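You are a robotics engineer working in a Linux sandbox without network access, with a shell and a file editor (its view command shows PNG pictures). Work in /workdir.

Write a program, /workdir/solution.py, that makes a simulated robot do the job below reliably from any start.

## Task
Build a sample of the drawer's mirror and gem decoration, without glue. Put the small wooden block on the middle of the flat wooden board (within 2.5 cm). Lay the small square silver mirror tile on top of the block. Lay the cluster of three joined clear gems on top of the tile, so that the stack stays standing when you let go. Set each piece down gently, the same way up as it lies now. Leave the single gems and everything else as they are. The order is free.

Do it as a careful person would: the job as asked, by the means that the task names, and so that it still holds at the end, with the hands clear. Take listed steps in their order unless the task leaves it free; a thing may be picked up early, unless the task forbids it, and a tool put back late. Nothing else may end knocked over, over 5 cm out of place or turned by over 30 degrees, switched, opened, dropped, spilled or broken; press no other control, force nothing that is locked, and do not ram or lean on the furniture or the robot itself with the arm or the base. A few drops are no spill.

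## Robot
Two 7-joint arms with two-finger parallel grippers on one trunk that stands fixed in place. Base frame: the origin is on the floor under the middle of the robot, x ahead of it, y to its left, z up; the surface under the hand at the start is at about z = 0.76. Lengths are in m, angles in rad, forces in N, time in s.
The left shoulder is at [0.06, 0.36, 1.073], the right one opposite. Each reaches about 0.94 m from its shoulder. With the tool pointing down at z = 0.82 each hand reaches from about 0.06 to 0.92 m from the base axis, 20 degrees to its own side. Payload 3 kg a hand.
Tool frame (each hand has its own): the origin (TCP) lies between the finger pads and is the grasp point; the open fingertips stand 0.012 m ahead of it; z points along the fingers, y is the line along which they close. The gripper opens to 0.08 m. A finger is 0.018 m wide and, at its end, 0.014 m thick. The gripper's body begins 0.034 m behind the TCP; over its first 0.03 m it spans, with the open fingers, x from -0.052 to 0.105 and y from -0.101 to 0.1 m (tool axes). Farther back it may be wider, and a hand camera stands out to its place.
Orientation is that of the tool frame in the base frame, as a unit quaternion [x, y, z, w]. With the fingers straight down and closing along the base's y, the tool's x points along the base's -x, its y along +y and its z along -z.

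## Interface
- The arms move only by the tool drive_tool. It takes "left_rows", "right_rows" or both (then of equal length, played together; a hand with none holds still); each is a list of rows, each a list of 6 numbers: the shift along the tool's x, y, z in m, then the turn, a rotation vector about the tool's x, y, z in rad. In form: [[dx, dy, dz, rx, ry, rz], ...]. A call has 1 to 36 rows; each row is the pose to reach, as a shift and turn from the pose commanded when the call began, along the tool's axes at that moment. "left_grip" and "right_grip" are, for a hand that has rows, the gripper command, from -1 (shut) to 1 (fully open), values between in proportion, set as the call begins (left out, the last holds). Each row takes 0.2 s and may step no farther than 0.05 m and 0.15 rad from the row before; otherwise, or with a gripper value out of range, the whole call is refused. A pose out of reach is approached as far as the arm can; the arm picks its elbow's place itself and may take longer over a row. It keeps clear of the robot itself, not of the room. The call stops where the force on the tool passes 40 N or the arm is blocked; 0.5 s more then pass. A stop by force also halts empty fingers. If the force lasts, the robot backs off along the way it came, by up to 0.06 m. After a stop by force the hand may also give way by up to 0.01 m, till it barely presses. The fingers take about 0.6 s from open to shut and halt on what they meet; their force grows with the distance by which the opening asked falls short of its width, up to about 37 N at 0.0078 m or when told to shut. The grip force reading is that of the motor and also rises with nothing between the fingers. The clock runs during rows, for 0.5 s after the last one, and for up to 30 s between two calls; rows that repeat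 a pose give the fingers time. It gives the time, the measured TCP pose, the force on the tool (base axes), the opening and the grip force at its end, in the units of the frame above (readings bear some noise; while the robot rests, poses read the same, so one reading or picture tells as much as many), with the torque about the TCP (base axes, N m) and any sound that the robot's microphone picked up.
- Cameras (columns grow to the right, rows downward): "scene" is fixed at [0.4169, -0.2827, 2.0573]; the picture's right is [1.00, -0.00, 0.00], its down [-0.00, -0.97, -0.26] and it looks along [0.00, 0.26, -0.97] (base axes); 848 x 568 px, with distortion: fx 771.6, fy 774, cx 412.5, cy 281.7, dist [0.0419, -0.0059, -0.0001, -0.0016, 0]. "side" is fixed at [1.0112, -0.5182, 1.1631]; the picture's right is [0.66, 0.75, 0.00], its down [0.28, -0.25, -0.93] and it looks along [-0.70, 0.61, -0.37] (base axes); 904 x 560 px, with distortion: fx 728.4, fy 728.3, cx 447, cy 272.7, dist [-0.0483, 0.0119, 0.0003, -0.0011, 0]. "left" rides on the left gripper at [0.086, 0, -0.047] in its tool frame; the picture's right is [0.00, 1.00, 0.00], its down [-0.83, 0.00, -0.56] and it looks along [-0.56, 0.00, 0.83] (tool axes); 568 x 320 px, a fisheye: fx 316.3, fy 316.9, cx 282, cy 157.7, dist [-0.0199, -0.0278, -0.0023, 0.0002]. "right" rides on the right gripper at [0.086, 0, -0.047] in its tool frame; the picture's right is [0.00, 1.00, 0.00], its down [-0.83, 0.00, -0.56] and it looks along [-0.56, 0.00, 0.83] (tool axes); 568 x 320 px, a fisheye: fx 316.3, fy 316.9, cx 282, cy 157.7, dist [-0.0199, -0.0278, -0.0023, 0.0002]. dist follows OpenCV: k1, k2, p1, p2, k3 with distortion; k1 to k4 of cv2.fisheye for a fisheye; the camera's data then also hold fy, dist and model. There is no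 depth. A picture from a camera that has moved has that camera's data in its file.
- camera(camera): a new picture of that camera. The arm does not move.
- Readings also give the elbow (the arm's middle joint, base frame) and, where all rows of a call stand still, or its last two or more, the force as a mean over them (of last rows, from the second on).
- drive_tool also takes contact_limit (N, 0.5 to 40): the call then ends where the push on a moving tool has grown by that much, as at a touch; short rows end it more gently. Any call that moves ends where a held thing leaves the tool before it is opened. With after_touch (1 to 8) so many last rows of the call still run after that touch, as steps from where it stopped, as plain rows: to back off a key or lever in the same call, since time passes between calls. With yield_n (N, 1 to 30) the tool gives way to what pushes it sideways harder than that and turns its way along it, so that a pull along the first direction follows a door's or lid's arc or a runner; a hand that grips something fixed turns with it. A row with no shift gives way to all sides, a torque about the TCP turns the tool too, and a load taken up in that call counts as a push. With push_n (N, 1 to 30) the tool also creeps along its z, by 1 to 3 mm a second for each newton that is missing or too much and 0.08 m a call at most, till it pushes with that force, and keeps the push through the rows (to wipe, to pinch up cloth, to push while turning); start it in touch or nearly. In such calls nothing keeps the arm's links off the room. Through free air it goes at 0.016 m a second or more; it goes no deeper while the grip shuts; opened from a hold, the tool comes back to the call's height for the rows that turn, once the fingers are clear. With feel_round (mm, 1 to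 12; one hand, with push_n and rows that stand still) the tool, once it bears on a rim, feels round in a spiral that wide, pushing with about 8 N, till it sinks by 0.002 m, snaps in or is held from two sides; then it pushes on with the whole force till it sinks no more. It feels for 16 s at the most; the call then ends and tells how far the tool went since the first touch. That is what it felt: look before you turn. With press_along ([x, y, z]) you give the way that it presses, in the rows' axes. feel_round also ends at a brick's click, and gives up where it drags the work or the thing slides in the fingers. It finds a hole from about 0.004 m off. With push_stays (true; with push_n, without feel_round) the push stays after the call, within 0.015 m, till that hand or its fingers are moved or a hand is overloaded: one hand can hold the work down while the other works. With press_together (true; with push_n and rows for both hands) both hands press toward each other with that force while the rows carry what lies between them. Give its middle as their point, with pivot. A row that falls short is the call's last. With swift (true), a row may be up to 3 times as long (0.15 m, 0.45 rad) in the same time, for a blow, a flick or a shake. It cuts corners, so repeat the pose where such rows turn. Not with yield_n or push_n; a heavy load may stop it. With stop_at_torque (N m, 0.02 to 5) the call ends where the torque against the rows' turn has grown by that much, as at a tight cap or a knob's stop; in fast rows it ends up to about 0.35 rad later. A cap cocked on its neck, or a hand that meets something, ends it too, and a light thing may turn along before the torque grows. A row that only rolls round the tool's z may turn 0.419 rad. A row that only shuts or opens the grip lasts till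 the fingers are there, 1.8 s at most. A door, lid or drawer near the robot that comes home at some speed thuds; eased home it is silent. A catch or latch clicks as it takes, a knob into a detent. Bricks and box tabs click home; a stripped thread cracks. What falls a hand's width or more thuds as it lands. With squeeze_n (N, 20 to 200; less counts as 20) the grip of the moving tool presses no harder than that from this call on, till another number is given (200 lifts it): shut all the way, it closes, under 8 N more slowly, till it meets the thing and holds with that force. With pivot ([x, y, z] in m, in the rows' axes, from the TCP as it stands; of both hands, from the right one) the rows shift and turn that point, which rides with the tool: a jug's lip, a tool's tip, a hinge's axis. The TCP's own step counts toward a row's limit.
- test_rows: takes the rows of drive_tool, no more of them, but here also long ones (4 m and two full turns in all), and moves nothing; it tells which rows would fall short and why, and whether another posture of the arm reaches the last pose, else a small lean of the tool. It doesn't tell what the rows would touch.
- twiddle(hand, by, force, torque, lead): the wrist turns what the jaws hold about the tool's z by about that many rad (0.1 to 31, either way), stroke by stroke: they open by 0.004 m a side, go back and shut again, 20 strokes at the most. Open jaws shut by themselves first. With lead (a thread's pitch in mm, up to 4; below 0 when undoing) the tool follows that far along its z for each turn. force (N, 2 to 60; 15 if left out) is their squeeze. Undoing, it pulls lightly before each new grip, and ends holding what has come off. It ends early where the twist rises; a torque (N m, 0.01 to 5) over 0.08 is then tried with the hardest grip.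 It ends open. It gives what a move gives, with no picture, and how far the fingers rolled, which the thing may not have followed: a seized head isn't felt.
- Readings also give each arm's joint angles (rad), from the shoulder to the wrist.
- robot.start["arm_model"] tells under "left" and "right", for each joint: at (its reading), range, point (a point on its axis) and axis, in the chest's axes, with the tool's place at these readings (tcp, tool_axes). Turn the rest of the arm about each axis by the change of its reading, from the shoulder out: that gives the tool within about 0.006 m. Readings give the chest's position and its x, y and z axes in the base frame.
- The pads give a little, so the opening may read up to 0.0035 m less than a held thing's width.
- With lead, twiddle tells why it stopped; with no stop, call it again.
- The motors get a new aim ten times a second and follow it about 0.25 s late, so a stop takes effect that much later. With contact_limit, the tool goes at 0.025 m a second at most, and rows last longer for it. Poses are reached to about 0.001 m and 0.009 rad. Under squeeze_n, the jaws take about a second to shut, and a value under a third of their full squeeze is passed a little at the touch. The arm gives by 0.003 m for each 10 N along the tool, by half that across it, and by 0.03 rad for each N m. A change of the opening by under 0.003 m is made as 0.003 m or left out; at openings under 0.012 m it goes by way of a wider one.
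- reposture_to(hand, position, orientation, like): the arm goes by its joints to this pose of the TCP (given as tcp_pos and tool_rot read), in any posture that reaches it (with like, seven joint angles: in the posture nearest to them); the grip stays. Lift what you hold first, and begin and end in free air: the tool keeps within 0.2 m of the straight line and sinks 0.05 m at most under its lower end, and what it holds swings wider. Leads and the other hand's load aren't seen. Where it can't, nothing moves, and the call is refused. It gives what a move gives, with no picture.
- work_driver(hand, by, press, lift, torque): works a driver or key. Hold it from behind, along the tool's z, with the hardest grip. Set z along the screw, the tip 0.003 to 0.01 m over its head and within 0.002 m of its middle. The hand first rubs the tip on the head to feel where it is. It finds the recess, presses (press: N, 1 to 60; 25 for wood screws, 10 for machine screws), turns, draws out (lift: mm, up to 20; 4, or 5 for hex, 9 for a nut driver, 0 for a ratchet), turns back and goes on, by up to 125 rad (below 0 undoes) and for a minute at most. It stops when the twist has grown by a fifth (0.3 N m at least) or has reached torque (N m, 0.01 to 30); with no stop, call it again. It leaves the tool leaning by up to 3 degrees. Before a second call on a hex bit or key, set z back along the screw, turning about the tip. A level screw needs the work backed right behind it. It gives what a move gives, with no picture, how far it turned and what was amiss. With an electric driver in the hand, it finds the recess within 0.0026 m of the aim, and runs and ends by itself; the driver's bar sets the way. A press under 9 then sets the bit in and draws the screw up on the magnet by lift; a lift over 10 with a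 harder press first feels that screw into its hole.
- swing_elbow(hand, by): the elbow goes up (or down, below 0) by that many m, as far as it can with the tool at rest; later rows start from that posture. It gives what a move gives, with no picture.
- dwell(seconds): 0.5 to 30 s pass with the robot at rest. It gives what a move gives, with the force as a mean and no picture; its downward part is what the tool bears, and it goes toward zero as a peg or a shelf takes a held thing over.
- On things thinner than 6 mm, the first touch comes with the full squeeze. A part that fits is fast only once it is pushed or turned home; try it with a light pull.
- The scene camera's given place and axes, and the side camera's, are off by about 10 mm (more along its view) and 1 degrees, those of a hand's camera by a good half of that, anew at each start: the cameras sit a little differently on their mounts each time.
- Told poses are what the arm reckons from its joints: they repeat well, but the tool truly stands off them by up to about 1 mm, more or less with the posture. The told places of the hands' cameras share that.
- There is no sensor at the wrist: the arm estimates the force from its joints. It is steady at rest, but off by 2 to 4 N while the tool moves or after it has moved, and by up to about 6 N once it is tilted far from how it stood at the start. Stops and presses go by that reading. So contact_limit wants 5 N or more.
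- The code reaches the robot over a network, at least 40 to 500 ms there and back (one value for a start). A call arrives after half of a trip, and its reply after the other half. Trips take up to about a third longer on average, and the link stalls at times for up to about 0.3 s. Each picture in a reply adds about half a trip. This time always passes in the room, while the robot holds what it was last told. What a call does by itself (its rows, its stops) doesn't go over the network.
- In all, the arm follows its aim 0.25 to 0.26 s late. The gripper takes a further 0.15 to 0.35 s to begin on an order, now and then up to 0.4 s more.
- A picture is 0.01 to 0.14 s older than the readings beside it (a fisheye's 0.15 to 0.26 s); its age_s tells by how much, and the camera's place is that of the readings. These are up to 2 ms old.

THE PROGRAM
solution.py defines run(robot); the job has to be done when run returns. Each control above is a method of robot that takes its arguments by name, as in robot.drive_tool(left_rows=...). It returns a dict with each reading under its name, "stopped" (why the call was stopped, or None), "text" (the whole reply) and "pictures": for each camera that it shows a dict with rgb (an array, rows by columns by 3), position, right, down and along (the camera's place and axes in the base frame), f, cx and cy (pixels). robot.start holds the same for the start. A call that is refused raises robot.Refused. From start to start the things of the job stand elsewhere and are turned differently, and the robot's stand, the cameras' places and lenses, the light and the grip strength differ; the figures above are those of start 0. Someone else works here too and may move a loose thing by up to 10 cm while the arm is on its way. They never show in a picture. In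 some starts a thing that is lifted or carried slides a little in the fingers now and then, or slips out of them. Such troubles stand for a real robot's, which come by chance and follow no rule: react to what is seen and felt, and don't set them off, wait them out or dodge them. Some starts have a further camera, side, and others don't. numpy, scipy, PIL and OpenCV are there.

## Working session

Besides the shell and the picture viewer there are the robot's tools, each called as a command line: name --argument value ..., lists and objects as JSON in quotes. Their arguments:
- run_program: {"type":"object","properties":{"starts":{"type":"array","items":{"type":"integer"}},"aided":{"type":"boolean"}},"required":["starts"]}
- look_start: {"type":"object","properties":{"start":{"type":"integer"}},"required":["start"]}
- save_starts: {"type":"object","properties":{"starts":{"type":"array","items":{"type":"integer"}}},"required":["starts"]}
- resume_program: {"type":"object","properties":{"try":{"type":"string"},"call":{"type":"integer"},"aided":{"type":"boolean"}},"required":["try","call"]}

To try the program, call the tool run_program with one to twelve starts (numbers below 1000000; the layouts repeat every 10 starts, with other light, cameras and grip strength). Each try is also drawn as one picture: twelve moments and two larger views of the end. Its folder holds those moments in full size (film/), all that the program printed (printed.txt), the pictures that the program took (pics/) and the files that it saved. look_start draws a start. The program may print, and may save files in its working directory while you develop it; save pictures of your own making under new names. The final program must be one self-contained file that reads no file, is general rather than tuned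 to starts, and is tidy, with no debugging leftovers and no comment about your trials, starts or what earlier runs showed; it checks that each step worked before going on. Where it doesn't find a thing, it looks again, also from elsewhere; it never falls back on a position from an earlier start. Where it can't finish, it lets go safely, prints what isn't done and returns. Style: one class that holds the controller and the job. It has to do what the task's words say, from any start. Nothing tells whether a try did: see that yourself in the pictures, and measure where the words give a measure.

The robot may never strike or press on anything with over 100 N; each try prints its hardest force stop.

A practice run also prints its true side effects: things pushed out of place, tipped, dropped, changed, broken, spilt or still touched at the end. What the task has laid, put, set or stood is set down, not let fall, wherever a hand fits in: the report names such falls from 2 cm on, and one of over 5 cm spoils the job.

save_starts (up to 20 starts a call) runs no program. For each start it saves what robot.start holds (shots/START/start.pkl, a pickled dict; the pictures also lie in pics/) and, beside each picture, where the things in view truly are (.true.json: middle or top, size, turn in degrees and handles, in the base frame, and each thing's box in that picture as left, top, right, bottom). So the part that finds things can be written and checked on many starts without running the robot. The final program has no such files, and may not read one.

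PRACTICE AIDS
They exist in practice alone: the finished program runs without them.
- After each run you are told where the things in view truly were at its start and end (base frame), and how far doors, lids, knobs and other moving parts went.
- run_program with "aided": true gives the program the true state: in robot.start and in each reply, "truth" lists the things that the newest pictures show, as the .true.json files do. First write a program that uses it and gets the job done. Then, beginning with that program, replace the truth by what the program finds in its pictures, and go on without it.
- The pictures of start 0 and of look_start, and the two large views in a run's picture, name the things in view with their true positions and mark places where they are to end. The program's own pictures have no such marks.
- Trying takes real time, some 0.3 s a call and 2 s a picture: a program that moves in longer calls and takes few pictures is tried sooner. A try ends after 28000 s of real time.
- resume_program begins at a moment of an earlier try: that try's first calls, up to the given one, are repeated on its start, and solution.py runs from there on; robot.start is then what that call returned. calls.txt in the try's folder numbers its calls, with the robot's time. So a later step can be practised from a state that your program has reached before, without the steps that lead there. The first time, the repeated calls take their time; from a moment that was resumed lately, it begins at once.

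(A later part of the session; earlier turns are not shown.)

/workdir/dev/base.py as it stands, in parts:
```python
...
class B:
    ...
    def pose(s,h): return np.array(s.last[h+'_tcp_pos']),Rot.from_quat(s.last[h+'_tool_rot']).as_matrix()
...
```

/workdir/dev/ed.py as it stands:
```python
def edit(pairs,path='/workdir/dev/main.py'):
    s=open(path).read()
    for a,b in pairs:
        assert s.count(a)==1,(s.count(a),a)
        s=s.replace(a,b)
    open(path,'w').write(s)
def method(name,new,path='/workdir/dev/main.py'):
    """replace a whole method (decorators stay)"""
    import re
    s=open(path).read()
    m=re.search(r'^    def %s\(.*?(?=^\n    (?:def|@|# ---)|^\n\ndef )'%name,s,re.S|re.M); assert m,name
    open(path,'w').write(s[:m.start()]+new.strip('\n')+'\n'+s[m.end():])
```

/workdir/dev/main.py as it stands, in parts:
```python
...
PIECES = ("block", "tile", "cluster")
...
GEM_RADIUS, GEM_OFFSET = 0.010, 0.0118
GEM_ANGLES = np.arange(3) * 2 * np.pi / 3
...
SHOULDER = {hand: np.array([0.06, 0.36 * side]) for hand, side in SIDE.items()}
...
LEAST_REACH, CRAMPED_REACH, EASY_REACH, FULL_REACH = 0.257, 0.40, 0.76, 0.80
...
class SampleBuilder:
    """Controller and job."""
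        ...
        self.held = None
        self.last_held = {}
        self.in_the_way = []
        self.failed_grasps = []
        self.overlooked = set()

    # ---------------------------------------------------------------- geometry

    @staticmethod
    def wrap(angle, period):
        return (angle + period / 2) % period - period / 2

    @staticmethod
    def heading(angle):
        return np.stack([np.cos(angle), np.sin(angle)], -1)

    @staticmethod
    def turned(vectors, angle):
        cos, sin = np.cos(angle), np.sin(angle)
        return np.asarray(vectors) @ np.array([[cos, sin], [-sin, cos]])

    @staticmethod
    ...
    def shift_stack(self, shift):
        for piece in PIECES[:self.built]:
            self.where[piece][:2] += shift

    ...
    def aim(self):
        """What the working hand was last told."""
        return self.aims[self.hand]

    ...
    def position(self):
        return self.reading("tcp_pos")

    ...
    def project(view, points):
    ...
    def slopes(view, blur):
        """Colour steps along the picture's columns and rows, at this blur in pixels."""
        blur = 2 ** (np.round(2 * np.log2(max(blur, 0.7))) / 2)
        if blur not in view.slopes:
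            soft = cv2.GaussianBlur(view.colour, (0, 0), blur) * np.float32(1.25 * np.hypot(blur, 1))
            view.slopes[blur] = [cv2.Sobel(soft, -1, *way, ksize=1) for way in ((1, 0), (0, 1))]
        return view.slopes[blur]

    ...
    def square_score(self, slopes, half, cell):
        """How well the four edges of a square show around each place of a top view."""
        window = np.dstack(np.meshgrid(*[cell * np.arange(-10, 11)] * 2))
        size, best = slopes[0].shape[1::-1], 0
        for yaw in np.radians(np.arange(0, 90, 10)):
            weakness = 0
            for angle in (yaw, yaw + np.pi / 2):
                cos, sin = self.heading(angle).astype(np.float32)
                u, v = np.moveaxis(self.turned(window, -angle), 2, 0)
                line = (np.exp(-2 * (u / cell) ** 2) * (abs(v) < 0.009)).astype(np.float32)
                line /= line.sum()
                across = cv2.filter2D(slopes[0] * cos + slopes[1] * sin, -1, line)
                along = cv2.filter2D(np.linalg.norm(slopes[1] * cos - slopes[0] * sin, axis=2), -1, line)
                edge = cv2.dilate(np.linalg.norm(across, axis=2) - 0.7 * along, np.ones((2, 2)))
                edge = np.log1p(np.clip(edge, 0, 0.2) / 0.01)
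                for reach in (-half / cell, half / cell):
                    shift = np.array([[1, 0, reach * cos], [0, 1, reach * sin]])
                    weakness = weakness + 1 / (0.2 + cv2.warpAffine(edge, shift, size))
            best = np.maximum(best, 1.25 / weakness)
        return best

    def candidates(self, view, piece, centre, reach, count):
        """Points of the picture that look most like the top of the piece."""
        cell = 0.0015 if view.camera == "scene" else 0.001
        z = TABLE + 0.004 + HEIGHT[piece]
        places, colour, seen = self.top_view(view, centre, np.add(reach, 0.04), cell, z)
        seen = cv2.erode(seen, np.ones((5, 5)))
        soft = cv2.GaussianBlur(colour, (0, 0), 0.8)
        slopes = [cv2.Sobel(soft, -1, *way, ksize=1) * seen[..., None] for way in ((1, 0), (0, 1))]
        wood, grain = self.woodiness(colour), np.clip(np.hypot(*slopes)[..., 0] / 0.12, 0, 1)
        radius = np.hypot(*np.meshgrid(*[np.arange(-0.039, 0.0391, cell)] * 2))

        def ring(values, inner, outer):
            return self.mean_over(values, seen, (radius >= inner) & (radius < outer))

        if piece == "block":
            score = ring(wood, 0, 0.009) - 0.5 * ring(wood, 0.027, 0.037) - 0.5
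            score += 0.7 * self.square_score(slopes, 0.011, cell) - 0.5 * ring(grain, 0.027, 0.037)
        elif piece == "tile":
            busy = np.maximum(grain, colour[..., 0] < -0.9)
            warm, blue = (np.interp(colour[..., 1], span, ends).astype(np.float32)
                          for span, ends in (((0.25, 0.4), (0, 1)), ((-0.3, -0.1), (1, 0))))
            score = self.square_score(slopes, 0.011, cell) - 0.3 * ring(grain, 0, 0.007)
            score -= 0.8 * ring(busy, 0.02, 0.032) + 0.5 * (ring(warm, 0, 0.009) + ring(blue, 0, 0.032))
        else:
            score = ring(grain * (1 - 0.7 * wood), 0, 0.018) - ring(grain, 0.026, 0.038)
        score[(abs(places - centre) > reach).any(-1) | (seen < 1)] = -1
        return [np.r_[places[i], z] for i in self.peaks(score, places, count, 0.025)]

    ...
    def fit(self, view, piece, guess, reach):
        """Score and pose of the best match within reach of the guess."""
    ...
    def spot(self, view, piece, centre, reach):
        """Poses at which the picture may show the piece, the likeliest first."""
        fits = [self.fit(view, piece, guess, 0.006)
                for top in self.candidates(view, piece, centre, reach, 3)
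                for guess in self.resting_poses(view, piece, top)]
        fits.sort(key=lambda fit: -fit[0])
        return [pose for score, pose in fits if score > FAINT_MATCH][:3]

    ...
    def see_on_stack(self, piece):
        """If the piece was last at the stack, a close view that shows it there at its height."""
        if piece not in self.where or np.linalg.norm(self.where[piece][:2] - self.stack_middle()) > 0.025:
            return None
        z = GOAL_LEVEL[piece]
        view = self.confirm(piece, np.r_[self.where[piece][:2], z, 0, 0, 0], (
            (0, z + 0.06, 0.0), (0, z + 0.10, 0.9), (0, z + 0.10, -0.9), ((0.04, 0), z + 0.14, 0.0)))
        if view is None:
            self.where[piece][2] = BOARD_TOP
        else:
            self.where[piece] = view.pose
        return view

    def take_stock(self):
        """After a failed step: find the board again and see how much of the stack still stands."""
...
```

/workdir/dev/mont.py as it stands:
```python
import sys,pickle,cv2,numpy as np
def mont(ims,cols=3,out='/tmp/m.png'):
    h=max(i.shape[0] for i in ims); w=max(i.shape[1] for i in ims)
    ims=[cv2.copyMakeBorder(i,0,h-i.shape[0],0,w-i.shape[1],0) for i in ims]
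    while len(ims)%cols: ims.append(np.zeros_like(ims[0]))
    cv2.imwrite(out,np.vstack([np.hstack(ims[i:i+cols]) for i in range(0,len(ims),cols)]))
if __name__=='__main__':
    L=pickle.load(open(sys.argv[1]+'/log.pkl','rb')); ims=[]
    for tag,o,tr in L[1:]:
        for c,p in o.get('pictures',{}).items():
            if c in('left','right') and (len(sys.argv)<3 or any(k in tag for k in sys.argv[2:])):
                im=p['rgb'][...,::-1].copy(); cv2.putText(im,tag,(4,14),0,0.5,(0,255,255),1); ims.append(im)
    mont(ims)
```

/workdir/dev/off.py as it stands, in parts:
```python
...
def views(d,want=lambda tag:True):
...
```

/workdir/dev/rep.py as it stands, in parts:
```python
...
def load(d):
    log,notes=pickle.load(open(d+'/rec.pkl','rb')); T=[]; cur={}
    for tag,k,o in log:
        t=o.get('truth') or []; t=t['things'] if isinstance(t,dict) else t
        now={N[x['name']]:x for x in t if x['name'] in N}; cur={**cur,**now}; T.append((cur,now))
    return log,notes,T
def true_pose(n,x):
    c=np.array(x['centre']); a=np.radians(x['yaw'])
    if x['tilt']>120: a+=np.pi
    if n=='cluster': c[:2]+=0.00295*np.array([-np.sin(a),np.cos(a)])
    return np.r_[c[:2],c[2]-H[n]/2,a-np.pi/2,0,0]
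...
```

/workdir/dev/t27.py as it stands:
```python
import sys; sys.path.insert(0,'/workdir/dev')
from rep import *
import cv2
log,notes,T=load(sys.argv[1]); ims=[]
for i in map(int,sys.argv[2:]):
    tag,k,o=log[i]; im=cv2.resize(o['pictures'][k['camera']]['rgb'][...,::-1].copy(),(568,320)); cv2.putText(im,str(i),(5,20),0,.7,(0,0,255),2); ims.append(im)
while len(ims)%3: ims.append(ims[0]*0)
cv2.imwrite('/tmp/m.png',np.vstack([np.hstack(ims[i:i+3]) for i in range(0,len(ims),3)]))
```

```bash
cd /workdir/dev; python ev.py ../runs/032_start73 | cut -c1-200 | head -22; python - <<'E'
import pickle,numpy as np
np.set_printoptions(precision=4,suppress=True,linewidth=200)
log,notes=pickle.load(open('../runs/032_start73/rec.pkl','rb'))
for n in notes:
    if n[1] in('cal',) or (n[1]=='board' and n[3]): print(n)
for n in notes:
    if n[0]>355 and n[1]=='fit' and n[2] not in('spot',): print(n)
E
```

```text
22 find b0.92(2 -0 0) b0.88(2 1 0) b0.91(2 0 0) b0.91(4 1 0) 
32 pick b0.91(6 2 0) 
40 lay/move_piece/move   |bl 519 61 790 y-159
42 lay/set_opening   |bl 519 61 781 y-159
50 find b0.58(3 1 0) b0.38(-18 0 0) b0.64(2 1 0) b0.65(3 0 0) b0.60(3 0 0) 
59 gauge   |bl 539 68 771 y-59 t90 |bo 501 -115 764 y-74
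75 pick b0.32(-12 -2 7) 
84 find b0.86(0 0 1) b0.85(1 1 1) b0.87(1 -0 1) b0.81(1 1 1) 
93 gauge   |bl 540 69 771 y-159 t90
109 stand_up   |bl 457 -56 781 y-161
125 find b0.70(2 0 0) b0.69(3 0 0) b0.78(2 -1 0) b0.68(3 0 0) 
137 gauge   |bl 460 -57 781 y-162
153 pick b0.76(5 3 0) 
160 carry b0.00(0 -0 -0)  |bl 502 -115 790 y-180
163 set_down   |bl 502 -115 781 y180
166 see_on_stack b0.56(5 0 0) b0.74(3 3 0) 
191 find t0.67(1 -0 0) t0.60(1 1 0) t0.66(1 0 0) t0.61(1 0 0) 
201 pick t0.71(0 1 0) 
210 carry b0.65(2 2 0)  |ti 539 -122 770 y-89 t180
220 take_stock[7] t0.69(-10 -7 24) t0.80(-10 9 24) t0.57(-8 1 24) b0.77(1 2 0) b0.59(-0 2 0) 
241 see_on_stack t0.57(-15 2 24) t0.71(-10 -7 24) t0.70(-11 8 24) t0.71(-8 1 24) 
252 find t0.82(-1 1 0) t0.98(-1 2 0) t0.89(-0 1 0) t0.85(-0 1 0) 
(21, 'cal', 'left', True, array([-0.0178,  0.0076,  0.011 ,  0.0059,  0.0022,  0.0181]), array([ 0.4945, -0.0396,  1.8595]))
(190, 'cal', 'right', True, array([-0.007 ,  0.002 ,  0.0106, -0.0046,  0.0088,  0.0127]), array([ 0.5001, -0.1138,  1.8457]))
(367, 'fit', 'confirm', 'cluster', np.float64(0.3068332782762372), array([ 0.5255, -0.104 ,  0.795 ,  1.41  ,  0.    ,  0.    ]))
(370, 'fit', 'confirm', 'cluster', np.float64(0.2353049948351732), array([ 0.5311, -0.1127,  0.795 ,  1.2957,  0.    ,  0.    ]))
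(372, 'fit', 'confirm', 'cluster', np.float64(0.15048988351790993), array([ 0.5364, -0.0985,  0.795 ,  1.3267,  0.    ,  0.    ]))
(375, 'fit', 'confirm', 'cluster', np.float64(0.015132210739080831), array([ 0.5232, -0.0954,  0.795 ,  0.4359,  0.    ,  0.    ]))
(378, 'fit', 'confirm', 'tile', np.float64(0.7926621363782557), array([ 0.5082, -0.1149,  0.793 ,  0.    ,  0.    ,  0.    ]))
(381, 'fit', 'confirm', 'tile', np.float64(0.800305325157337), array([ 0.5062, -0.1124,  0.793 , -0.0143,  0.    ,  0.    ]))
(386, 'fit', 'confirm', 'cluster', np.float64(0.7030055237093242), array([ 0.5409, -0.0708,  0.769 ,  1.6434,  0.    ,  0.    ]))
(388, 'fit', 'confirm', 'cluster', np.float64(0.700351199509427), array([ 0.5405, -0.0723,  0.769 ,  1.6291,  0.    ,  0.    ]))
(391, 'fit', 'confirm', 'cluster', np.float64(0.7075731795668314), array([ 0.5416, -0.0714,  0.769 ,  1.6434,  0.    ,  0.    ]))
(394, 'fit', 'pick', 'cluster', np.float64(0.6671566324566697), array([ 0.5427, -0.071 ,  0.769 ,  3.7227,  0.    ,  0.    ]))
(428, 'fit', 'confirm', 'cluster', np.float64(0.7061487182642712), array([ 0.5087, -0.0403,  0.769 ,  2.0507,  0.    ,  0.    ]))
(430, 'fit', 'confirm', 'cluster', np.float64(0.715436129295609), array([ 0.5079, -0.0403,  0.769 ,  2.0221,  0.    ,  0.    ]))
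(433, 'fit', 'confirm', 'cluster', np.float64(0.684092973548381), array([ 0.509 , -0.0405,  0.769 ,  4.1014,  0.    ,  0.    ]))
(436, 'fit', 'pick', 'cluster', np.float64(0.651881479818613), array([ 0.5086, -0.0409,  0.769 ,  4.1157,  0.    ,  0.    ]))
(446, 'fit', 'carry_to_stack', 'tile', np.float64(0.767462076599357), array([ 0.5049, -0.1158,  0.793 , -0.    ,  0.    ,  0.    ]))
(458, 'fit', 'confirm', 'cluster', np.float64(0.5549971840012217), array([ 0.5082, -0.1191,  0.795 ,  0.555 ,  0.    ,  0.    ]))
(461, 'fit', 'confirm', 'cluster', np.float64(0.5885686351781696), array([ 0.5075, -0.1178,  0.795 ,  0.4954,  0.    ,  0.    ]))
```

```bash
cd /workdir/dev; python - <<'E'
import pickle
log,notes=pickle.load(open('../runs/032_start76/rec.pkl','rb'))
print([(i,t.split('/')[-1]) for i,(t,k,o) in enumerate(log) if 'camera' in k and 283<i<412])
E
python t27.py ../runs/032_start76 307 310 315 317 319 322 392 394 396
```

```text
[(287, 'look'), (290, 'look'), (293, 'look'), (295, 'look'), (298, 'look'), (301, 'look'), (304, 'look'), (307, 'look'), (310, 'look'), (312, 'look'), (315, 'look'), (318, 'look'), (320, 'look'), (322, 'look'), (324, 'look'), (327, 'look'), (330, 'look'), (332, 'look'), (335, 'look'), (338, 'look'), (341, 'look'), (344, 'look'), (360, 'look'), (364, 'look'), (367, 'look'), (382, 'look'), (385, 'look'), (387, 'look'), (390, 'look'), (393, 'look'), (395, 'look'), (397, 'look'), (400, 'look'), (402, 'look'), (405, 'look'), (407, 'look'), (410, 'look')]Traceback (most recent call last):
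  File "/workdir/dev/t27.py", line 6, in <module>
    tag,k,o=log[i]; im=cv2.resize(o['pictures'][k['camera']]['rgb'][...,::-1].copy(),(568,320)); cv2.putText(im,str(i),(5,20),0,.7,(0,0,255),2); ims.append(im)
                                                ~^^^^^^^^^^
KeyError: 'camera'
```

```bash
cd /workdir/dev; python t27.py ../runs/032_start76 307 310 315 318 320 322 393 395 397
```

```text
(no output)
```

View /tmp/m.png

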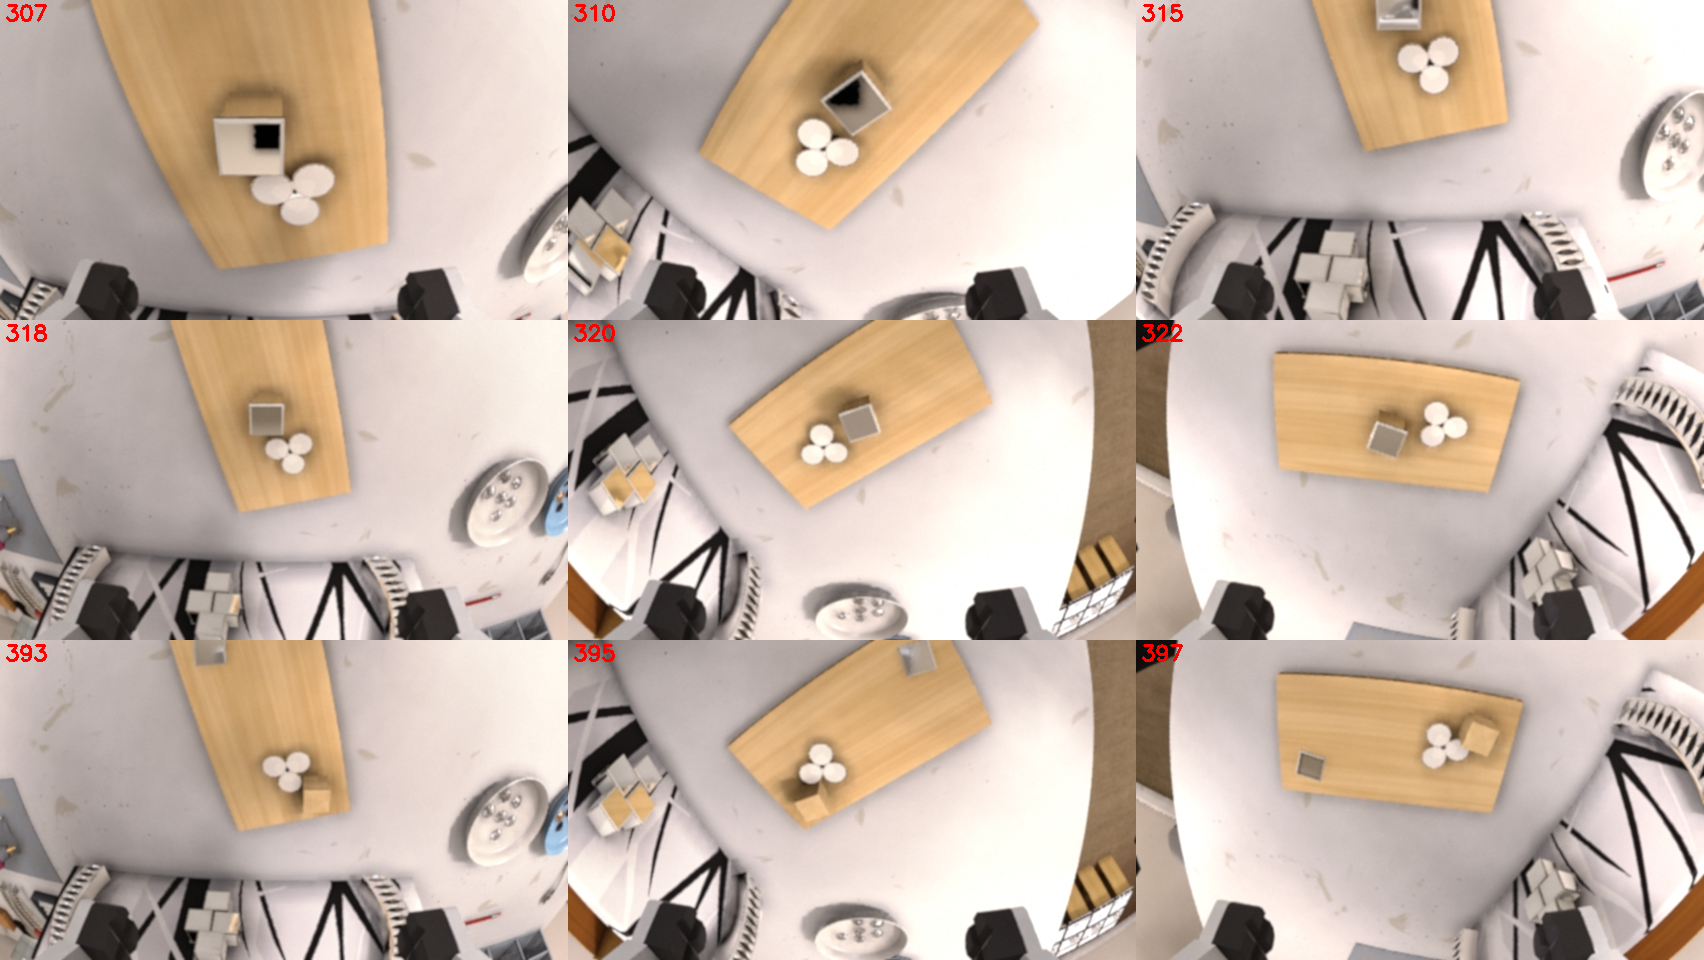

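```bash
cd /workdir/dev; cat rep.py | head -70; cat off.py; python - <<'E'
import pickle,numpy as np
np.set_printoptions(precision=4,suppress=True,linewidth=200)
log,notes=pickle.load(open('../runs/032_start76/rec.pkl','rb'))
for n in notes:
    if n[0] in(318,320,322,393,395,397): print(n)
E
```

```text
"""rep.py RUN [-a] [i0 i1]: what the program saw against the truth."""
import sys,pickle,numpy as np
N={'wooden block':'block','mirror tile':'tile','gem cluster':'cluster','trial board':'board'}
H={'block':0.024,'tile':0.002,'cluster':0.006}; P={'block':90,'tile':90,'cluster':120}
def load(d):
    log,notes=pickle.load(open(d+'/rec.pkl','rb')); T=[]; cur={}
    for tag,k,o in log:
        t=o.get('truth') or []; t=t['things'] if isinstance(t,dict) else t
        now={N[x['name']]:x for x in t if x['name'] in N}; cur={**cur,**now}; T.append((cur,now))
    return log,notes,T
def true_pose(n,x):
    c=np.array(x['centre']); a=np.radians(x['yaw'])
    if x['tilt']>120: a+=np.pi
    if n=='cluster': c[:2]+=0.00295*np.array([-np.sin(a),np.cos(a)])
    return np.r_[c[:2],c[2]-H[n]/2,a-np.pi/2,0,0]
def err(n,pose,t):
    if n not in t: return None
    q=true_pose(n,t[n]); d=(pose[:3]-q[:3])*1000
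    return np.r_[d,(np.degrees(pose[3]-q[3])+P[n]/2)%P[n]-P[n]/2]
if __name__=='__main__':
    a=[x for x in sys.argv[2:] if x[0]!='-']; i0,i1=(int(a[0]),int(a[1])) if a else (0,9999)
    log,notes,T=load(sys.argv[1]); by={}; prev={}
    for n in notes: by.setdefault(n[0],[]).append(n[1:])
    for i,(tag,k,o) in enumerate(log):
        s=''
        h='left' if 'left_rows' in k else 'right' if 'right_rows' in k else None
        if h and ('-a' in sys.argv or o['stopped']): s+=f" {h[0]} t{o['time_s']} {o[h+'_tcp_pos']} w{o[h+'_width']} g{o[h+'_gripper_force']} F{o[h+'_ft_force'][2]}"+(' STOP '+o['stopped'].split(': ',1)[-1][:32] if o['stopped'] else '')
        for n in by.get(i,[]):
            if n[0] in('fit','held'):
                e=err(n[2],n[4],T[i][0]); s+=f" {n[0][0]}:{n[2][0]} {n[3]:.2f}"+(str(n[4].round(3)) if e is None else '(far)' if np.hypot(*e[:2])>20 else '(%.1f %.1f %.0f %.0f°)'%tuple(e))
            elif n[0]=='cal': s+=f" cal {n[1]} {n[2]}"+(f" err {np.round((n[4][:2]-T[i][0]['board']['centre'][:2])*1000,1)}" if n[2] and 'board' in T[i][0] else '')
            elif n[0]=='board': s+=f" board MOVED {n[4].round(3)}" if n[2] else ''
            else: s+=' '+str(n)
        if '-t' in sys.argv:
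            for n,x in T[i][1].items():
                key=(x['centre'],x['yaw'],x['tilt'])
                if prev.get(n)!=key: s+=f' |{n} {key}'
                prev[n]=key
        if s and i0<=i<=i1: print(i,tag.replace('lay/','').replace('/look','')+s)
"""offline views of recorded runs"""
import sys,glob,pickle,numpy as np,cv2
sys.path.insert(0,'/workdir/dev')
import main as M
from rep import load,true_pose,err
from mont import mont
np.set_printoptions(precision=2,suppress=True,linewidth=200)
class Fake:
    def camera(s,camera): return s.reply
def views(d,want=lambda tag:True):
    log,notes,T=load(d); r=Fake(); r.start=log[0][2]; b=M.SampleBuilder(r)
    mounts={n[2]:n[4] for n in notes if n[1]=='cal' and n[3]}
    b.mounts=mounts
    for i,(tag,k,o) in enumerate(log):
        if 'time_s' in o: b.readings=o
        if 'camera' in k:
            c=k['camera']
            if c!='scene':
                b.hand=c; b.aim.yaw=(M.Rotation.from_quat(b.reading('tool_rot'))*M.POINT_DOWN.inv()).as_rotvec()[2]
            if want(tag) or 'find_board' in tag:
                r.reply=o; v=b.look(c); t=T[i][0]
                if 'board' in t: b.board=np.r_[t['board']['centre'][:2],np.radians(t['board']['yaw'])]
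                if want(tag): yield i,tag,b,v,t,T[i][1]
def draw(b,v,piece,pose,im=None,col=(0,255,0),s=1):
    if im is None: im=cv2.resize(v.lens['rgb'][...,::-1],None,fx=s,fy=s,interpolation=cv2.INTER_CUBIC)
    for a,c in b.project(v,b.rim_points(piece,pose)).reshape(-1,2,2):
        cv2.line(im,tuple(np.round((a+.5)*s-.5).astype(int).tolist()),tuple(np.round((c+.5)*s-.5).astype(int).tolist()),col,1)
    return im
```

```bash
cd /workdir/dev; cat > t33.py <<'E'
from off import *
import pickle
out=[]
for d in sorted(glob.glob('../runs/0[123]*')):
    try: log,notes,T=load(d)
    except Exception: continue
    if not any('cluster' in t and t['cluster']['tilt']>120 for t,_ in T): continue
    for i,tag,b,v,t,now in views(d,lambda tag:tag.endswith('search/look') or 'close_in' in tag):
        if 'cluster' in now and now['cluster']['tilt']>120 and v.camera!='scene' and b.position[2]>0.95:
            q=true_pose('cluster',now['cluster']); px=b.project(v,q[:3])
            if not(20<px[0]<548 and 20<px[1]<300): continue
            centre=b.position[:2]+0.055*b.heading(b.aim.yaw)
            if abs(q[:2]-centre).max()>0.15: continue
            b.last_held={'cluster':q[:2]}
            c=b.candidates(v,'cluster',centre,0.16,8)
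            e=[np.linalg.norm(x[:2]-q[:2]) for x in c]; k=int(np.argmin(e))
            print(d[8:],i,v.camera,q[:3].round(3),'rank',k if e[k]<.012 else None,'%.0f'%(e[k]*1000))
E
python t33.py
```

```text
021_start50 278 left [ 0.47 -0.01  0.77] rank 0 5
021_start50 280 left [ 0.47 -0.01  0.77] rank 0 5
021_start50 293 left [ 0.47 -0.01  0.77] rank 6 3
021_start50 295 left [ 0.47 -0.01  0.77] rank 7 2
021_start50 319 left [ 0.47 -0.01  0.77] rank 6 3
021_start50 321 left [ 0.47 -0.01  0.77] rank 7 6
021_start50 344 left [ 0.47 -0.01  0.77] rank 3 3
021_start50 346 left [ 0.47 -0.01  0.77] rank 6 6
021_start50 382 left [ 0.47 -0.01  0.77] rank None 67
021_start50 384 left [ 0.47 -0.01  0.77] rank None 66
021_start52 291 right [0.61 0.05 0.77] rank 1 5
021_start52 293 right [0.61 0.05 0.77] rank 0 5
021_start52 318 right [0.61 0.05 0.77] rank 1 5
021_start52 320 right [0.61 0.05 0.77] rank 0 5
021_start52 345 right [0.61 0.05 0.77] rank 1 5
021_start52 347 right [0.61 0.05 0.77] rank 0 2
021_start52 372 right [0.61 0.05 0.77] rank 1 5
021_start52 374 right [0.61 0.05 0.77] rank 0 2
021_start52 399 right [0.61 0.05 0.77] rank 1 5
021_start52 401 right [0.61 0.05 0.77] rank 0 3
021_start52 471 right [0.67 0.03 0.8 ] rank 2 8
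021_start52 473 right [0.67 0.03 0.8 ] rank None 13
021_start52 475 right [0.67 0.03 0.8 ] rank None 114
021_start52 481 right [0.67 0.03 0.8 ] rank None 32
021_start52 485 right [0.67 0.03 0.8 ] rank 0 10
021_start52 487 right [0.67 0.03 0.8 ] rank 0 4
021_start52 549 left [0.67 0.03 0.8 ] rank 0 7
021_start52 551 left [0.67 0.03 0.8 ] rank 0 4
021_start52 599 left [0.64 0.03 0.77] rank 4 3
021_start52 601 left [0.64 0.03 0.77] rank 4 3
021_start52 605 left [0.64 0.03 0.77] rank 0 3
021_start52 607 left [0.64 0.03 0.77] rank 0 5
021_start52 646 right [0.64 0.03 0.77] rank 0 4
021_start52 648 right [0.64 0.03 0.77] rank 0 1
021_start52 654 right [0.64 0.03 0.77] rank 6 2
021_start52 656 right [0.64 0.03 0.77] rank 7 0
021_start52 679 left [0.64 0.03 0.77] rank 0 2
021_start52 681 left [0.64 0.03 0.77] rank 0 2
021_start52 687 left [0.64 0.03 0.77] rank 1 2
021_start52 689 left [0.64 0.03 0.77] rank 0 5
021_start52 691 left [0.64 0.03 0.77] rank 0 1
021_start52 693 left [0.64 0.03 0.77] rank 0 2
021_start52 715 left [0.64 0.03 0.77] rank 0 2
021_start52 717 left [0.64 0.03 0.77] rank 0 1
022_start53 336 left [ 0.54 -0.03  0.77] rank 3 6
022_start53 340 left [ 0.54 -0.03  0.77] rank 0 4
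022_start53 342 left [ 0.54 -0.03  0.77] rank 0 8
022_start53 346 left [ 0.54 -0.03  0.77] rank 0 6
022_start53 348 left [ 0.54 -0.03  0.77] rank 1 6
022_start53 350 left [ 0.54 -0.03  0.77] rank 0 6
022_start54 370 left [ 0.66 -0.06  0.77] rank 0 5
022_start54 372 left [ 0.66 -0.06  0.77] rank 1 8
022_start54 374 left [ 0.66 -0.06  0.77] rank 0 8
024_start57 378 left [ 0.62 -0.04  0.77] rank 0 3
024_start57 380 left [ 0.62 -0.04  0.77] rank 0 3
024_start57 382 left [ 0.62 -0.04  0.77] rank 1 4
024_start58 328 left [ 0.51 -0.11  0.76] rank 0 8
024_start58 330 left [ 0.51 -0.11  0.76] rank 2 4
024_start58 332 left [ 0.51 -0.11  0.76] rank 2 6
024_start59 354 left [ 0.63 -0.04  0.76] rank 0 4
024_start59 356 left [ 0.63 -0.04  0.76] rank 0 6
024_start59 358 left [ 0.63 -0.04  0.76] rank 0 4
024_start59 360 left [ 0.63 -0.04  0.76] rank 0 5
024_start59 362 left [ 0.63 -0.04  0.76] rank 1 5
024_start59 364 left [ 0.63 -0.04  0.76] rank 2 4
024_start59 366 left [ 0.63 -0.04  0.76] rank 0 2
024_start59 368 left [ 0.63 -0.04  0.76] rank 0 4
024_start59 370 left [ 0.63 -0.04  0.76] rank 2 4
024_start59 372 left [ 0.63 -0.04  0.76] rank 4 8
024_start59 374 left [ 0.63 -0.04  0.76] rank 0 3
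024_start59 395 left [ 0.62 -0.11  0.77] rank 2 1
024_start59 397 left [ 0.62 -0.11  0.77] rank 2 2
024_start59 399 left [ 0.62 -0.11  0.77] rank 0 2
024_start65 374 left [ 0.62 -0.05  0.76] rank 0 5
024_start65 376 left [ 0.62 -0.05  0.76] rank 0 7
024_start65 378 left [ 0.62 -0.05  0.76] rank 0 3
032_start70 410 left [0.57 0.02 0.77] rank 0 4
032_start70 412 left [0.57 0.02 0.77] rank 2 8
032_start70 414 left [0.57 0.02 0.77] rank 0 10
032_start71 358 left [0.65 0.13 0.77] rank 4 2
032_start71 360 left [0.65 0.13 0.77] rank 3 6
032_start71 362 left [0.65 0.13 0.77] rank 3 6
032_start71 364 left [0.65 0.13 0.77] rank None 48
032_start71 366 left [0.65 0.13 0.77] rank 1 5
032_start73 384 left [ 0.54 -0.07  0.77] rank 0 8
032_start73 386 left [ 0.54 -0.07  0.77] rank 0 8
032_start73 388 left [ 0.54 -0.07  0.77] rank 1 9
032_start76 318 left [0.7  0.07 0.77] rank 6 2
032_start76 320 left [0.7  0.07 0.77] rank 5 2
032_start76 322 left [0.7  0.07 0.77] rank 6 5
032_start76 393 left [0.7  0.07 0.77] rank 6 4
032_start76 395 left [0.7  0.07 0.77] rank None 97
032_start76 397 left [0.7  0.07 0.77] rank 3 2
032_start76 416 left [0.7  0.07 0.77] rank 5 2
032_start76 424 left [0.7  0.07 0.77] rank None 203
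032_start76 509 left [0.7  0.07 0.77] rank 5 4
```

```bash
cd /workdir/dev; cp main.py v5.py; python - <<'E'
from ed import edit
edit([('''    def candidates(self, view, piece, centre, reach, count):
''','''    def discs_score(self, slopes, cell):
        """How well the plain backs of three joined gems show around each place of a top view."""
        window = np.dstack(np.meshgrid(*[cell * np.arange(-12, 13)] * 2))
        rim = np.exp(-((np.linalg.norm(window, axis=2) - GEM_RADIUS) / cell) ** 2)
        outward = window * (rim / rim.sum() / GEM_RADIUS)[..., None]
        disc = np.linalg.norm(sum(cv2.filter2D(slopes[i], -1, outward[..., i]) for i in (0, 1)), axis=2)
        disc = np.log1p(disc / 0.01)
        gems = GEM_OFFSET / cell * self.heading(np.radians(np.arange(0, 120, 10))[:, None] + GEM_ANGLES)
        return np.max([np.min([self.shifted(disc, gem) for gem in three], 0) for three in gems], 0)

    def candidates(self, view, piece, centre, reach, count):
'''),
('''                    shift = np.array([[1, 0, reach * cos], [0, 1, reach * sin]])
                    weakness = weakness + 1 / (0.2 + cv2.warpAffine(edge, shift, size))
''','''                    weakness = weakness + 1 / (0.2 + self.shifted(edge, reach * self.heading(angle)))
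'''),
('''        size, best = slopes[0].shape[1::-1], 0
''','''        best = 0
'''),
('''    @staticmethod
    def peaks(''','''    @staticmethod
    def shifted(image, shift):
        return cv2.warpAffine(image, np.c_[np.eye(2), shift], image.shape[::-1])

    @staticmethod
    def peaks('''),
('''            score = ring(grain * (1 - 0.7 * wood), 0, 0.018) - ring(grain, 0.026, 0.038)
''','''            score = ring(grain * (1 - 0.7 * wood), 0, 0.018) - ring(grain, 0.026, 0.038)
            self.DBG = places, score.copy(), self.discs_score(slopes, cell), ring(grain, 0, 0.018),seen
''')])
E
cat > t34.py <<'E'
from off import *
for d in sorted(glob.glob('../runs/0[123]*')):
    try: log,notes,T=load(d)
    except Exception: continue
    if not any('cluster' in t and t['cluster']['tilt']>120 for t,_ in T): continue
    n=0
    for i,tag,b,v,t,now in views(d,lambda tag:tag.endswith('search/look') or 'close_in' in tag):
        if 'cluster' in now and v.camera!='scene' and b.position[2]>0.95:
            q=true_pose('cluster',now['cluster']); px=b.project(v,q[:3])
            if not(20<px[0]<548 and 20<px[1]<300) or q[2]>.78: continue
            centre=b.position[:2]+0.055*b.heading(b.aim.yaw)
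            if abs(q[:2]-centre).max()>0.15: continue
            if not tag.endswith('search/look'): continue
            b.last_held={'cluster':q[:2]}
            c=b.candidates(v,'cluster',centre,0.16,8)
            P,s,ds,g,seen=b.DBG
            near=np.linalg.norm(P-q[:2],axis=2); ok=(abs(P-centre)<.16).all(-1)&(seen>0)
            print(d[8:],i,int(now['cluster']['tilt']),'z%.3f'%q[2],'grain true %.2f false %.2f | discs true %.2f false %.2f'%(s[near<.008].max(),s[ok&(near>.03)].max(),ds[near<.008].max(),ds[ok&(near>.03)].max()))
E
python t34.py
```

```text
022_start53 24 0 z0.760 grain true 0.63 false 0.40 | discs true 1.61 false 1.95
022_start53 51 0 z0.760 grain true 0.67 false 0.20 | discs true 1.87 false 2.26
022_start53 77 0 z0.760 grain true 0.70 false 0.33 | discs true 1.68 false 2.84
022_start53 263 0 z0.760 grain true 0.69 false 0.32 | discs true 1.78 false 2.79
022_start53 299 0 z0.760 grain true 0.64 false 0.27 | discs true 1.69 false 2.23
022_start53 336 180 z0.769 grain true 0.21 false 0.32 | discs true 2.87 false 2.81
022_start53 346 180 z0.769 grain true 0.22 false 0.18 | discs true 2.93 false 3.04
022_start53 388 0 z0.769 grain true 0.37 false 0.20 | discs true 2.61 false 2.71
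022_start54 25 0 z0.760 grain true 0.74 false 0.37 | discs true 2.17 false 2.15
022_start54 49 0 z0.760 grain true 0.73 false 0.38 | discs true 2.06 false 2.29
022_start54 65 0 z0.760 grain true 0.74 false 0.37 | discs true 2.19 false 2.28
022_start54 315 0 z0.760 grain true 0.77 false 0.45 | discs true 2.11 false 2.80
022_start54 370 180 z0.769 grain true 0.23 false 0.16 | discs true 3.04 false 1.92
022_start54 414 0 z0.769 grain true 0.35 false 0.39 | discs true 2.32 false 2.71
024_start57 317 0 z0.760 grain true 0.68 false 0.33 | discs true 1.80 false 2.62
024_start57 378 180 z0.769 grain true 0.23 false 0.15 | discs true 2.98 false 1.97
024_start57 420 0 z0.769 grain true 0.36 false 0.34 | discs true 2.42 false 2.79
024_start58 24 0 z0.760 grain true 0.60 false 0.32 | discs true 1.46 false 2.68
024_start58 267 0 z0.760 grain true 0.74 false 0.46 | discs true 1.91 false 2.81
024_start58 328 180 z0.760 grain true 0.30 false 0.21 | discs true 2.26 false 1.83
024_start58 370 0 z0.769 grain true 0.39 false 0.17 | discs true 2.53 false 2.45
024_start59 24 0 z0.760 grain true 0.65 false 0.26 | discs true 1.42 false 2.55
024_start59 51 0 z0.760 grain true 0.65 false 0.15 | discs true 2.06 false 2.22
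024_start59 293 0 z0.760 grain true 0.72 false 0.38 | discs true 2.19 false 2.26
024_start59 354 149 z0.764 grain true 0.19 false 0.15 | discs true 1.95 false 2.05
024_start59 356 149 z0.764 grain true 0.33 false 0.16 | discs true 1.78 false 2.09
024_start59 366 149 z0.764 grain true 0.25 false 0.17 | discs true 2.10 false 2.10
024_start59 395 180 z0.769 grain true 0.16 false 0.17 | discs true 3.29 false 1.88
024_start59 437 0 z0.769 grain true 0.17 false 0.33 | discs true 2.29 false 2.74
024_start59 447 0 z0.769 grain true 0.26 false 0.29 | discs true 2.35 false 2.91
024_start65 24 0 z0.760 grain true 0.57 false 0.17 | discs true 1.67 false 2.62
024_start65 51 0 z0.760 grain true 0.56 false 0.18 | discs true 1.64 false 2.59
024_start65 86 0 z0.760 grain true 0.63 false 0.34 | discs true 1.52 false 2.78
024_start65 107 0 z0.760 grain true 0.55 false 0.31 | discs true 1.58 false 2.76
024_start65 276 0 z0.760 grain true 0.55 false 0.31 | discs true 1.50 false 2.71
024_start65 313 0 z0.760 grain true 0.50 false 0.27 | discs true 1.53 false 2.65
024_start65 374 180 z0.760 grain true 0.30 false 0.14 | discs true 2.42 false 1.97
024_start65 416 0 z0.769 grain true 0.34 false 0.38 | discs true 2.47 false 2.78
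032_start70 349 0 z0.760 grain true 0.54 false 0.28 | discs true 1.61 false 2.51
032_start70 410 180 z0.769 grain true 0.26 false 0.17 | discs true 2.83 false 2.01
032_start70 452 0 z0.769 grain true 0.33 false 0.29 | discs true 2.58 false 2.86
032_start71 24 0 z0.760 grain true 0.77 false 0.38 | discs true 2.23 false 2.90
032_start71 67 0 z0.760 grain true 0.77 false 0.27 | discs true 2.15 false 2.11
032_start71 110 0 z0.760 grain true 0.77 false 0.22 | discs true 2.17 false 2.08
032_start71 217 0 z0.760 grain true 0.78 false 0.25 | discs true 2.14 false 2.57
032_start71 279 0 z0.760 grain true 0.73 false 0.12 | discs true 1.96 false 2.05
032_start71 318 0 z0.760 grain true 0.78 false 0.41 | discs true 2.13 false 2.06
032_start71 358 180 z0.769 grain true 0.20 false 0.26 | discs true 3.19 false 2.05
032_start71 360 180 z0.769 grain true 0.24 false 0.39 | discs true 3.31 false 2.32
032_start71 362 180 z0.769 grain true 0.21 false 0.27 | discs true 3.16 false 2.15
032_start71 405 0 z0.769 grain true 0.38 false 0.13 | discs true 2.45 false 2.14
032_start73 24 0 z0.760 grain true 0.68 false 0.37 | discs true 1.84 false 1.92
032_start73 51 0 z0.760 grain true 0.67 false 0.22 | discs true 1.88 false 1.99
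032_start73 85 0 z0.760 grain true 0.64 false 0.19 | discs true 1.90 false 2.12
032_start73 335 0 z0.760 grain true 0.74 false 0.38 | discs true 2.08 false 2.11
032_start73 384 180 z0.769 grain true 0.20 false 0.16 | discs true 2.91 false 1.94
032_start73 426 0 z0.769 grain true 0.47 false 0.26 | discs true 2.39 false 2.41
032_start76 257 0 z0.760 grain true 0.73 false 0.31 | discs true 2.10 false 2.62
032_start76 318 180 z0.769 grain true 0.20 false 0.41 | discs true 3.00 false 2.98
032_start76 320 180 z0.769 grain true 0.18 false 0.32 | discs true 3.08 false 2.55
032_start76 322 180 z0.769 grain true 0.16 false 0.30 | discs true 3.07 false 2.45
032_start76 393 180 z0.769 grain true 0.17 false 0.41 | discs true 3.19 false 3.00
032_start76 395 180 z0.769 grain true 0.15 false 0.30 | discs true 3.23 false 2.48
032_start76 397 180 z0.769 grain true 0.24 false 0.28 | discs true 2.95 false 2.27
032_start76 416 180 z0.769 grain true 0.17 false 0.32 | discs true 2.96 false 2.17
032_start76 424 180 z0.769 grain true 0.17 false 0.43 | discs true 3.17 false 2.99
032_start76 509 180 z0.769 grain true 0.13 false 0.27 | discs true 3.18 false 1.98
```

```bash
cd /workdir/dev; cat > t35.py <<'E'
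from off import *
data=[]
class B(M.SampleBuilder): pass
def grab(s,slopes,cell): s.SL=slopes; return 0
M.SampleBuilder.discs_score=grab
for d in sorted(glob.glob('../runs/0[123]*')):
    try: log,notes,T=load(d)
    except Exception: continue
    if not any('cluster' in t and t['cluster']['tilt']>120 for t,_ in T): continue
    n=0
    for i,tag,b,v,t,now in views(d,lambda tag:tag.endswith('search/look') or 'close_in' in tag):
        if 'cluster' in now and v.camera!='scene' and b.position[2]>0.95:
            q=true_pose('cluster',now['cluster']); px=b.project(v,q[:3])
            if not(20<px[0]<548 and 20<px[1]<300) or q[2]>.78: continue
            centre=b.position[:2]+0.055*b.heading(b.aim.yaw)
            if abs(q[:2]-centre).max()>0.15: continue
            tilt=now['cluster']['tilt']
            if tilt<10 and q[2]<.762:
                n+=1
                if n>3: continue
            b.candidates(v,'cluster',centre,0.16,8)
            P,s,ds,g,seen=b.DBG
            near=np.linalg.norm(P-q[:2],axis=2); ok=(abs(P-centre)<.16).all(-1)&(seen>0)
            data.append((d[8:],i,int(tilt),q[2],s.astype(np.float16),[x.astype(np.float16) for x in b.SL],near<.008,ok&(near>.03),P.astype(np.float32)))
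pickle.dump(data,open('/tmp/discs.pkl','wb')); print(len(data))
E
python t35.py; cat > t36.py <<'E'
from off import *
data=pickle.load(open('/tmp/discs.pkl','rb')); S=M.SampleBuilder
def ds(slopes,k,sig,cell=.001):
    window = np.dstack(np.meshgrid(*[cell * np.arange(-12, 13)] * 2))
    rim = np.exp(-((np.linalg.norm(window, axis=2) - .01) / sig) ** 2); rim/=rim.sum()
    outward = window * (rim / .01)[..., None]
    disc = np.linalg.norm(sum(cv2.filter2D(slopes[i], -1, outward[..., i]) for i in (0, 1)), axis=2)
    mag=cv2.filter2D(np.linalg.norm(np.hypot(*slopes),axis=2),-1,rim)
    disc = np.log1p(np.maximum(disc-k*mag,0) / 0.01)
    gems = .0118 / cell * S.heading(np.radians(np.arange(0, 120, 10))[:, None] + M.GEM_ANGLES)
    return np.max([np.min([S.shifted(disc, gem) for gem in three], 0) for three in gems], 0)
for k in (0,.3,.45,.6):
    R={}
    for d,i,tilt,z,s,sl,tr,fa,P in data:
        D=ds([x.astype(np.float32) for x in sl],k,.001); key=('up' if tilt<10 else 'down' if tilt>170 else 'lean')+('B' if z>.767 else 'T')
        row=[]
        for lam in (0,.1,.2,.3,.5,100):
            c=s.astype(np.float32)+lam*D; c2=np.where(fa,c,-9); t=c[tr].max()
            row.append(sum(c2[j]>t for j in S.peaks(c2,P,3,.025)))
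        R.setdefault(key,[]).append(row)
    print('k',k)
    for key,v in R.items(): v=np.array(v); print('  ',key,len(v),'top1',(v==0).sum(0),'top3',(v<3).sum(0))
E
python t36.py
```

```text
156
k 0
   upT 35 top1 [35 35 35 32 23  4] top3 [35 35 35 35 24 10]
   downB 71 top1 [31 45 53 62 67 69] top3 [45 57 67 71 71 71]
   upB 33 top1 [26 25 24 22 18 12] top3 [31 30 29 27 25 18]
   downT 6 top1 [4 4 4 4 4 4] top3 [6 6 6 6 6 5]
   leanT 11 top1 [7 6 6 6 6 3] top3 [10  9  8  9  8  8]
k 0.3
   upT 35 top1 [35 35 33 24 16  6] top3 [35 35 35 30 18 10]
   downB 71 top1 [31 47 55 65 68 69] top3 [45 60 67 70 71 71]
   upB 33 top1 [26 24 21 20 16 10] top3 [31 30 29 26 24 17]
   downT 6 top1 [4 4 4 4 4 4] top3 [6 6 6 6 6 5]
   leanT 11 top1 [7 6 6 6 6 0] top3 [10  9  9  8  8  6]
k 0.45
   upT 35 top1 [35 35 31 23 13  4] top3 [35 35 35 23 17  8]
   downB 71 top1 [31 50 60 64 68 68] top3 [45 61 68 69 71 71]
   upB 33 top1 [26 23 20 16 14  9] top3 [31 28 27 25 23 15]
   downT 6 top1 [4 4 5 5 4 4] top3 [6 6 6 6 6 6]
   leanT 11 top1 [7 6 6 6 5 1] top3 [10  9  9  8  7  2]
k 0.6
   upT 35 top1 [35 35 35 29 17  3] top3 [35 35 35 34 19  4]
   downB 71 top1 [31 51 60 61 63 66] top3 [45 63 67 67 70 69]
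   upB 33 top1 [26 20 15 13 10  4] top3 [31 29 23 22 17  6]
   downT 6 top1 [4 4 6 6 5 4] top3 [6 6 6 6 6 6]
   leanT 11 top1 [7 6 6 6 3 0] top3 [10  9  9  8  6  1]
```

```bash
cd /workdir/dev; python - <<'E'
from ed import edit
edit([('''            self.DBG = places, score.copy(), self.discs_score(slopes, cell), ring(grain, 0, 0.018),seen
        score[(abs(places - centre) > reach).any(-1) | (seen < 1)] = -1
        return [np.r_[places[i], z] for i in self.peaks(score, places, count, 0.025)]
''','''        scores = [score]
        if piece == "cluster" and piece in self.last_held:
            scores.append(self.discs_score(slopes, cell))
        distance = np.min([np.linalg.norm(places - xy, axis=2) for xy in SHOULDER.values()], 0)
        wanted = (abs(places - centre) <= reach).all(-1) & (seen > 0) & (distance < FULL_REACH)
        return [np.r_[places[i], z] for score in scores
                for i in self.peaks(np.where(wanted, score, -1), places, count, 0.025)]
'''),
('''        disc = np.log1p(disc / 0.01)
''',''),
('''        else:
            self.where[piece] = view.pose
        return view
''','''            return None
        if piece in PIECES[:self.built]:
            self.shift_stack(view.pose[:2] - self.where[piece][:2])
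        self.where[piece] = view.pose
        return view
''')])
E
cat > t37.py <<'E'
from off import *
for d in ['../runs/032_start76','../runs/032_start71','../runs/021_start50']:
    for i,tag,b,v,t,now in views(d,lambda tag:tag.endswith('search/look')):
        if 'cluster' in now and now['cluster']['tilt']>120 and v.camera!='scene' and b.position[2]>0.95:
            q=true_pose('cluster',now['cluster']); px=b.project(v,q[:3])
            if not(20<px[0]<548 and 20<px[1]<300): continue
            centre=b.position[:2]+0.055*b.heading(b.aim.yaw)
            b.last_held={'cluster':q[:2]}; b.where={n:true_pose(n,t[n]) for n in('block','tile')}; b.built=2*(abs(b.where['tile'][2]-.793)<.002)
            print(d[8:],i,[ '%.0f'%(1000*np.linalg.norm(p[:2]-q[:2])) for p in b.spot(v,'cluster',centre,.16)], '%.2f'%b.fit(v,'cluster',q,.006)[0])
E
python t37.py; sed -n '/def see_on_stack/,/def take_stock/p' main.py
```

```text
032_start76 318 ['1', '0', '34'] 0.82
032_start76 320 ['1', '1'] 0.85
032_start76 322 ['0', '0'] 0.85
032_start76 393 ['1', '1'] 0.79
032_start76 395 ['2'] 0.77
032_start76 397 ['1', '0'] 0.68
032_start76 402 [] 0.45
032_start76 410 [] 0.33
032_start76 412 [] 0.52
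032_start76 414 [] 0.45
032_start76 416 ['2'] 0.72
032_start76 422 [] 0.20
032_start76 424 ['3'] 0.72
032_start76 443 [] 0.29
032_start76 446 [] 0.41
032_start76 448 ['131'] 0.60
032_start76 454 [] 0.05
032_start76 456 [] 0.67
032_start76 462 [] 0.36
032_start76 474 ['131'] 0.50
032_start76 482 [] 0.55
032_start76 486 [] 0.38
032_start76 488 ['294', '346'] 0.40
032_start76 509 ['2'] 0.83
032_start76 513 [] 0.47
032_start71 358 ['2'] 0.83
032_start71 360 ['2'] 0.84
032_start71 362 ['1'] 0.83
    def see_on_stack(self, piece):
        """If the piece was last at the stack, a close view that shows it there at its height."""
        if piece not in self.where or np.linalg.norm(self.where[piece][:2] - self.stack_middle()) > 0.025:
            return None
        z = GOAL_LEVEL[piece]
        view = self.confirm(piece, np.r_[self.where[piece][:2], z, 0, 0, 0], (
            (0, z + 0.06, 0.0), (0, z + 0.10, 0.9), (0, z + 0.10, -0.9), ((0.04, 0), z + 0.14, 0.0)))
        if view is None:
            self.where[piece][2] = BOARD_TOP
            return None
        if piece in PIECES[:self.built]:
            self.shift_stack(view.pose[:2] - self.where[piece][:2])
        self.where[piece] = view.pose
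        return view

    def take_stock(self):
```

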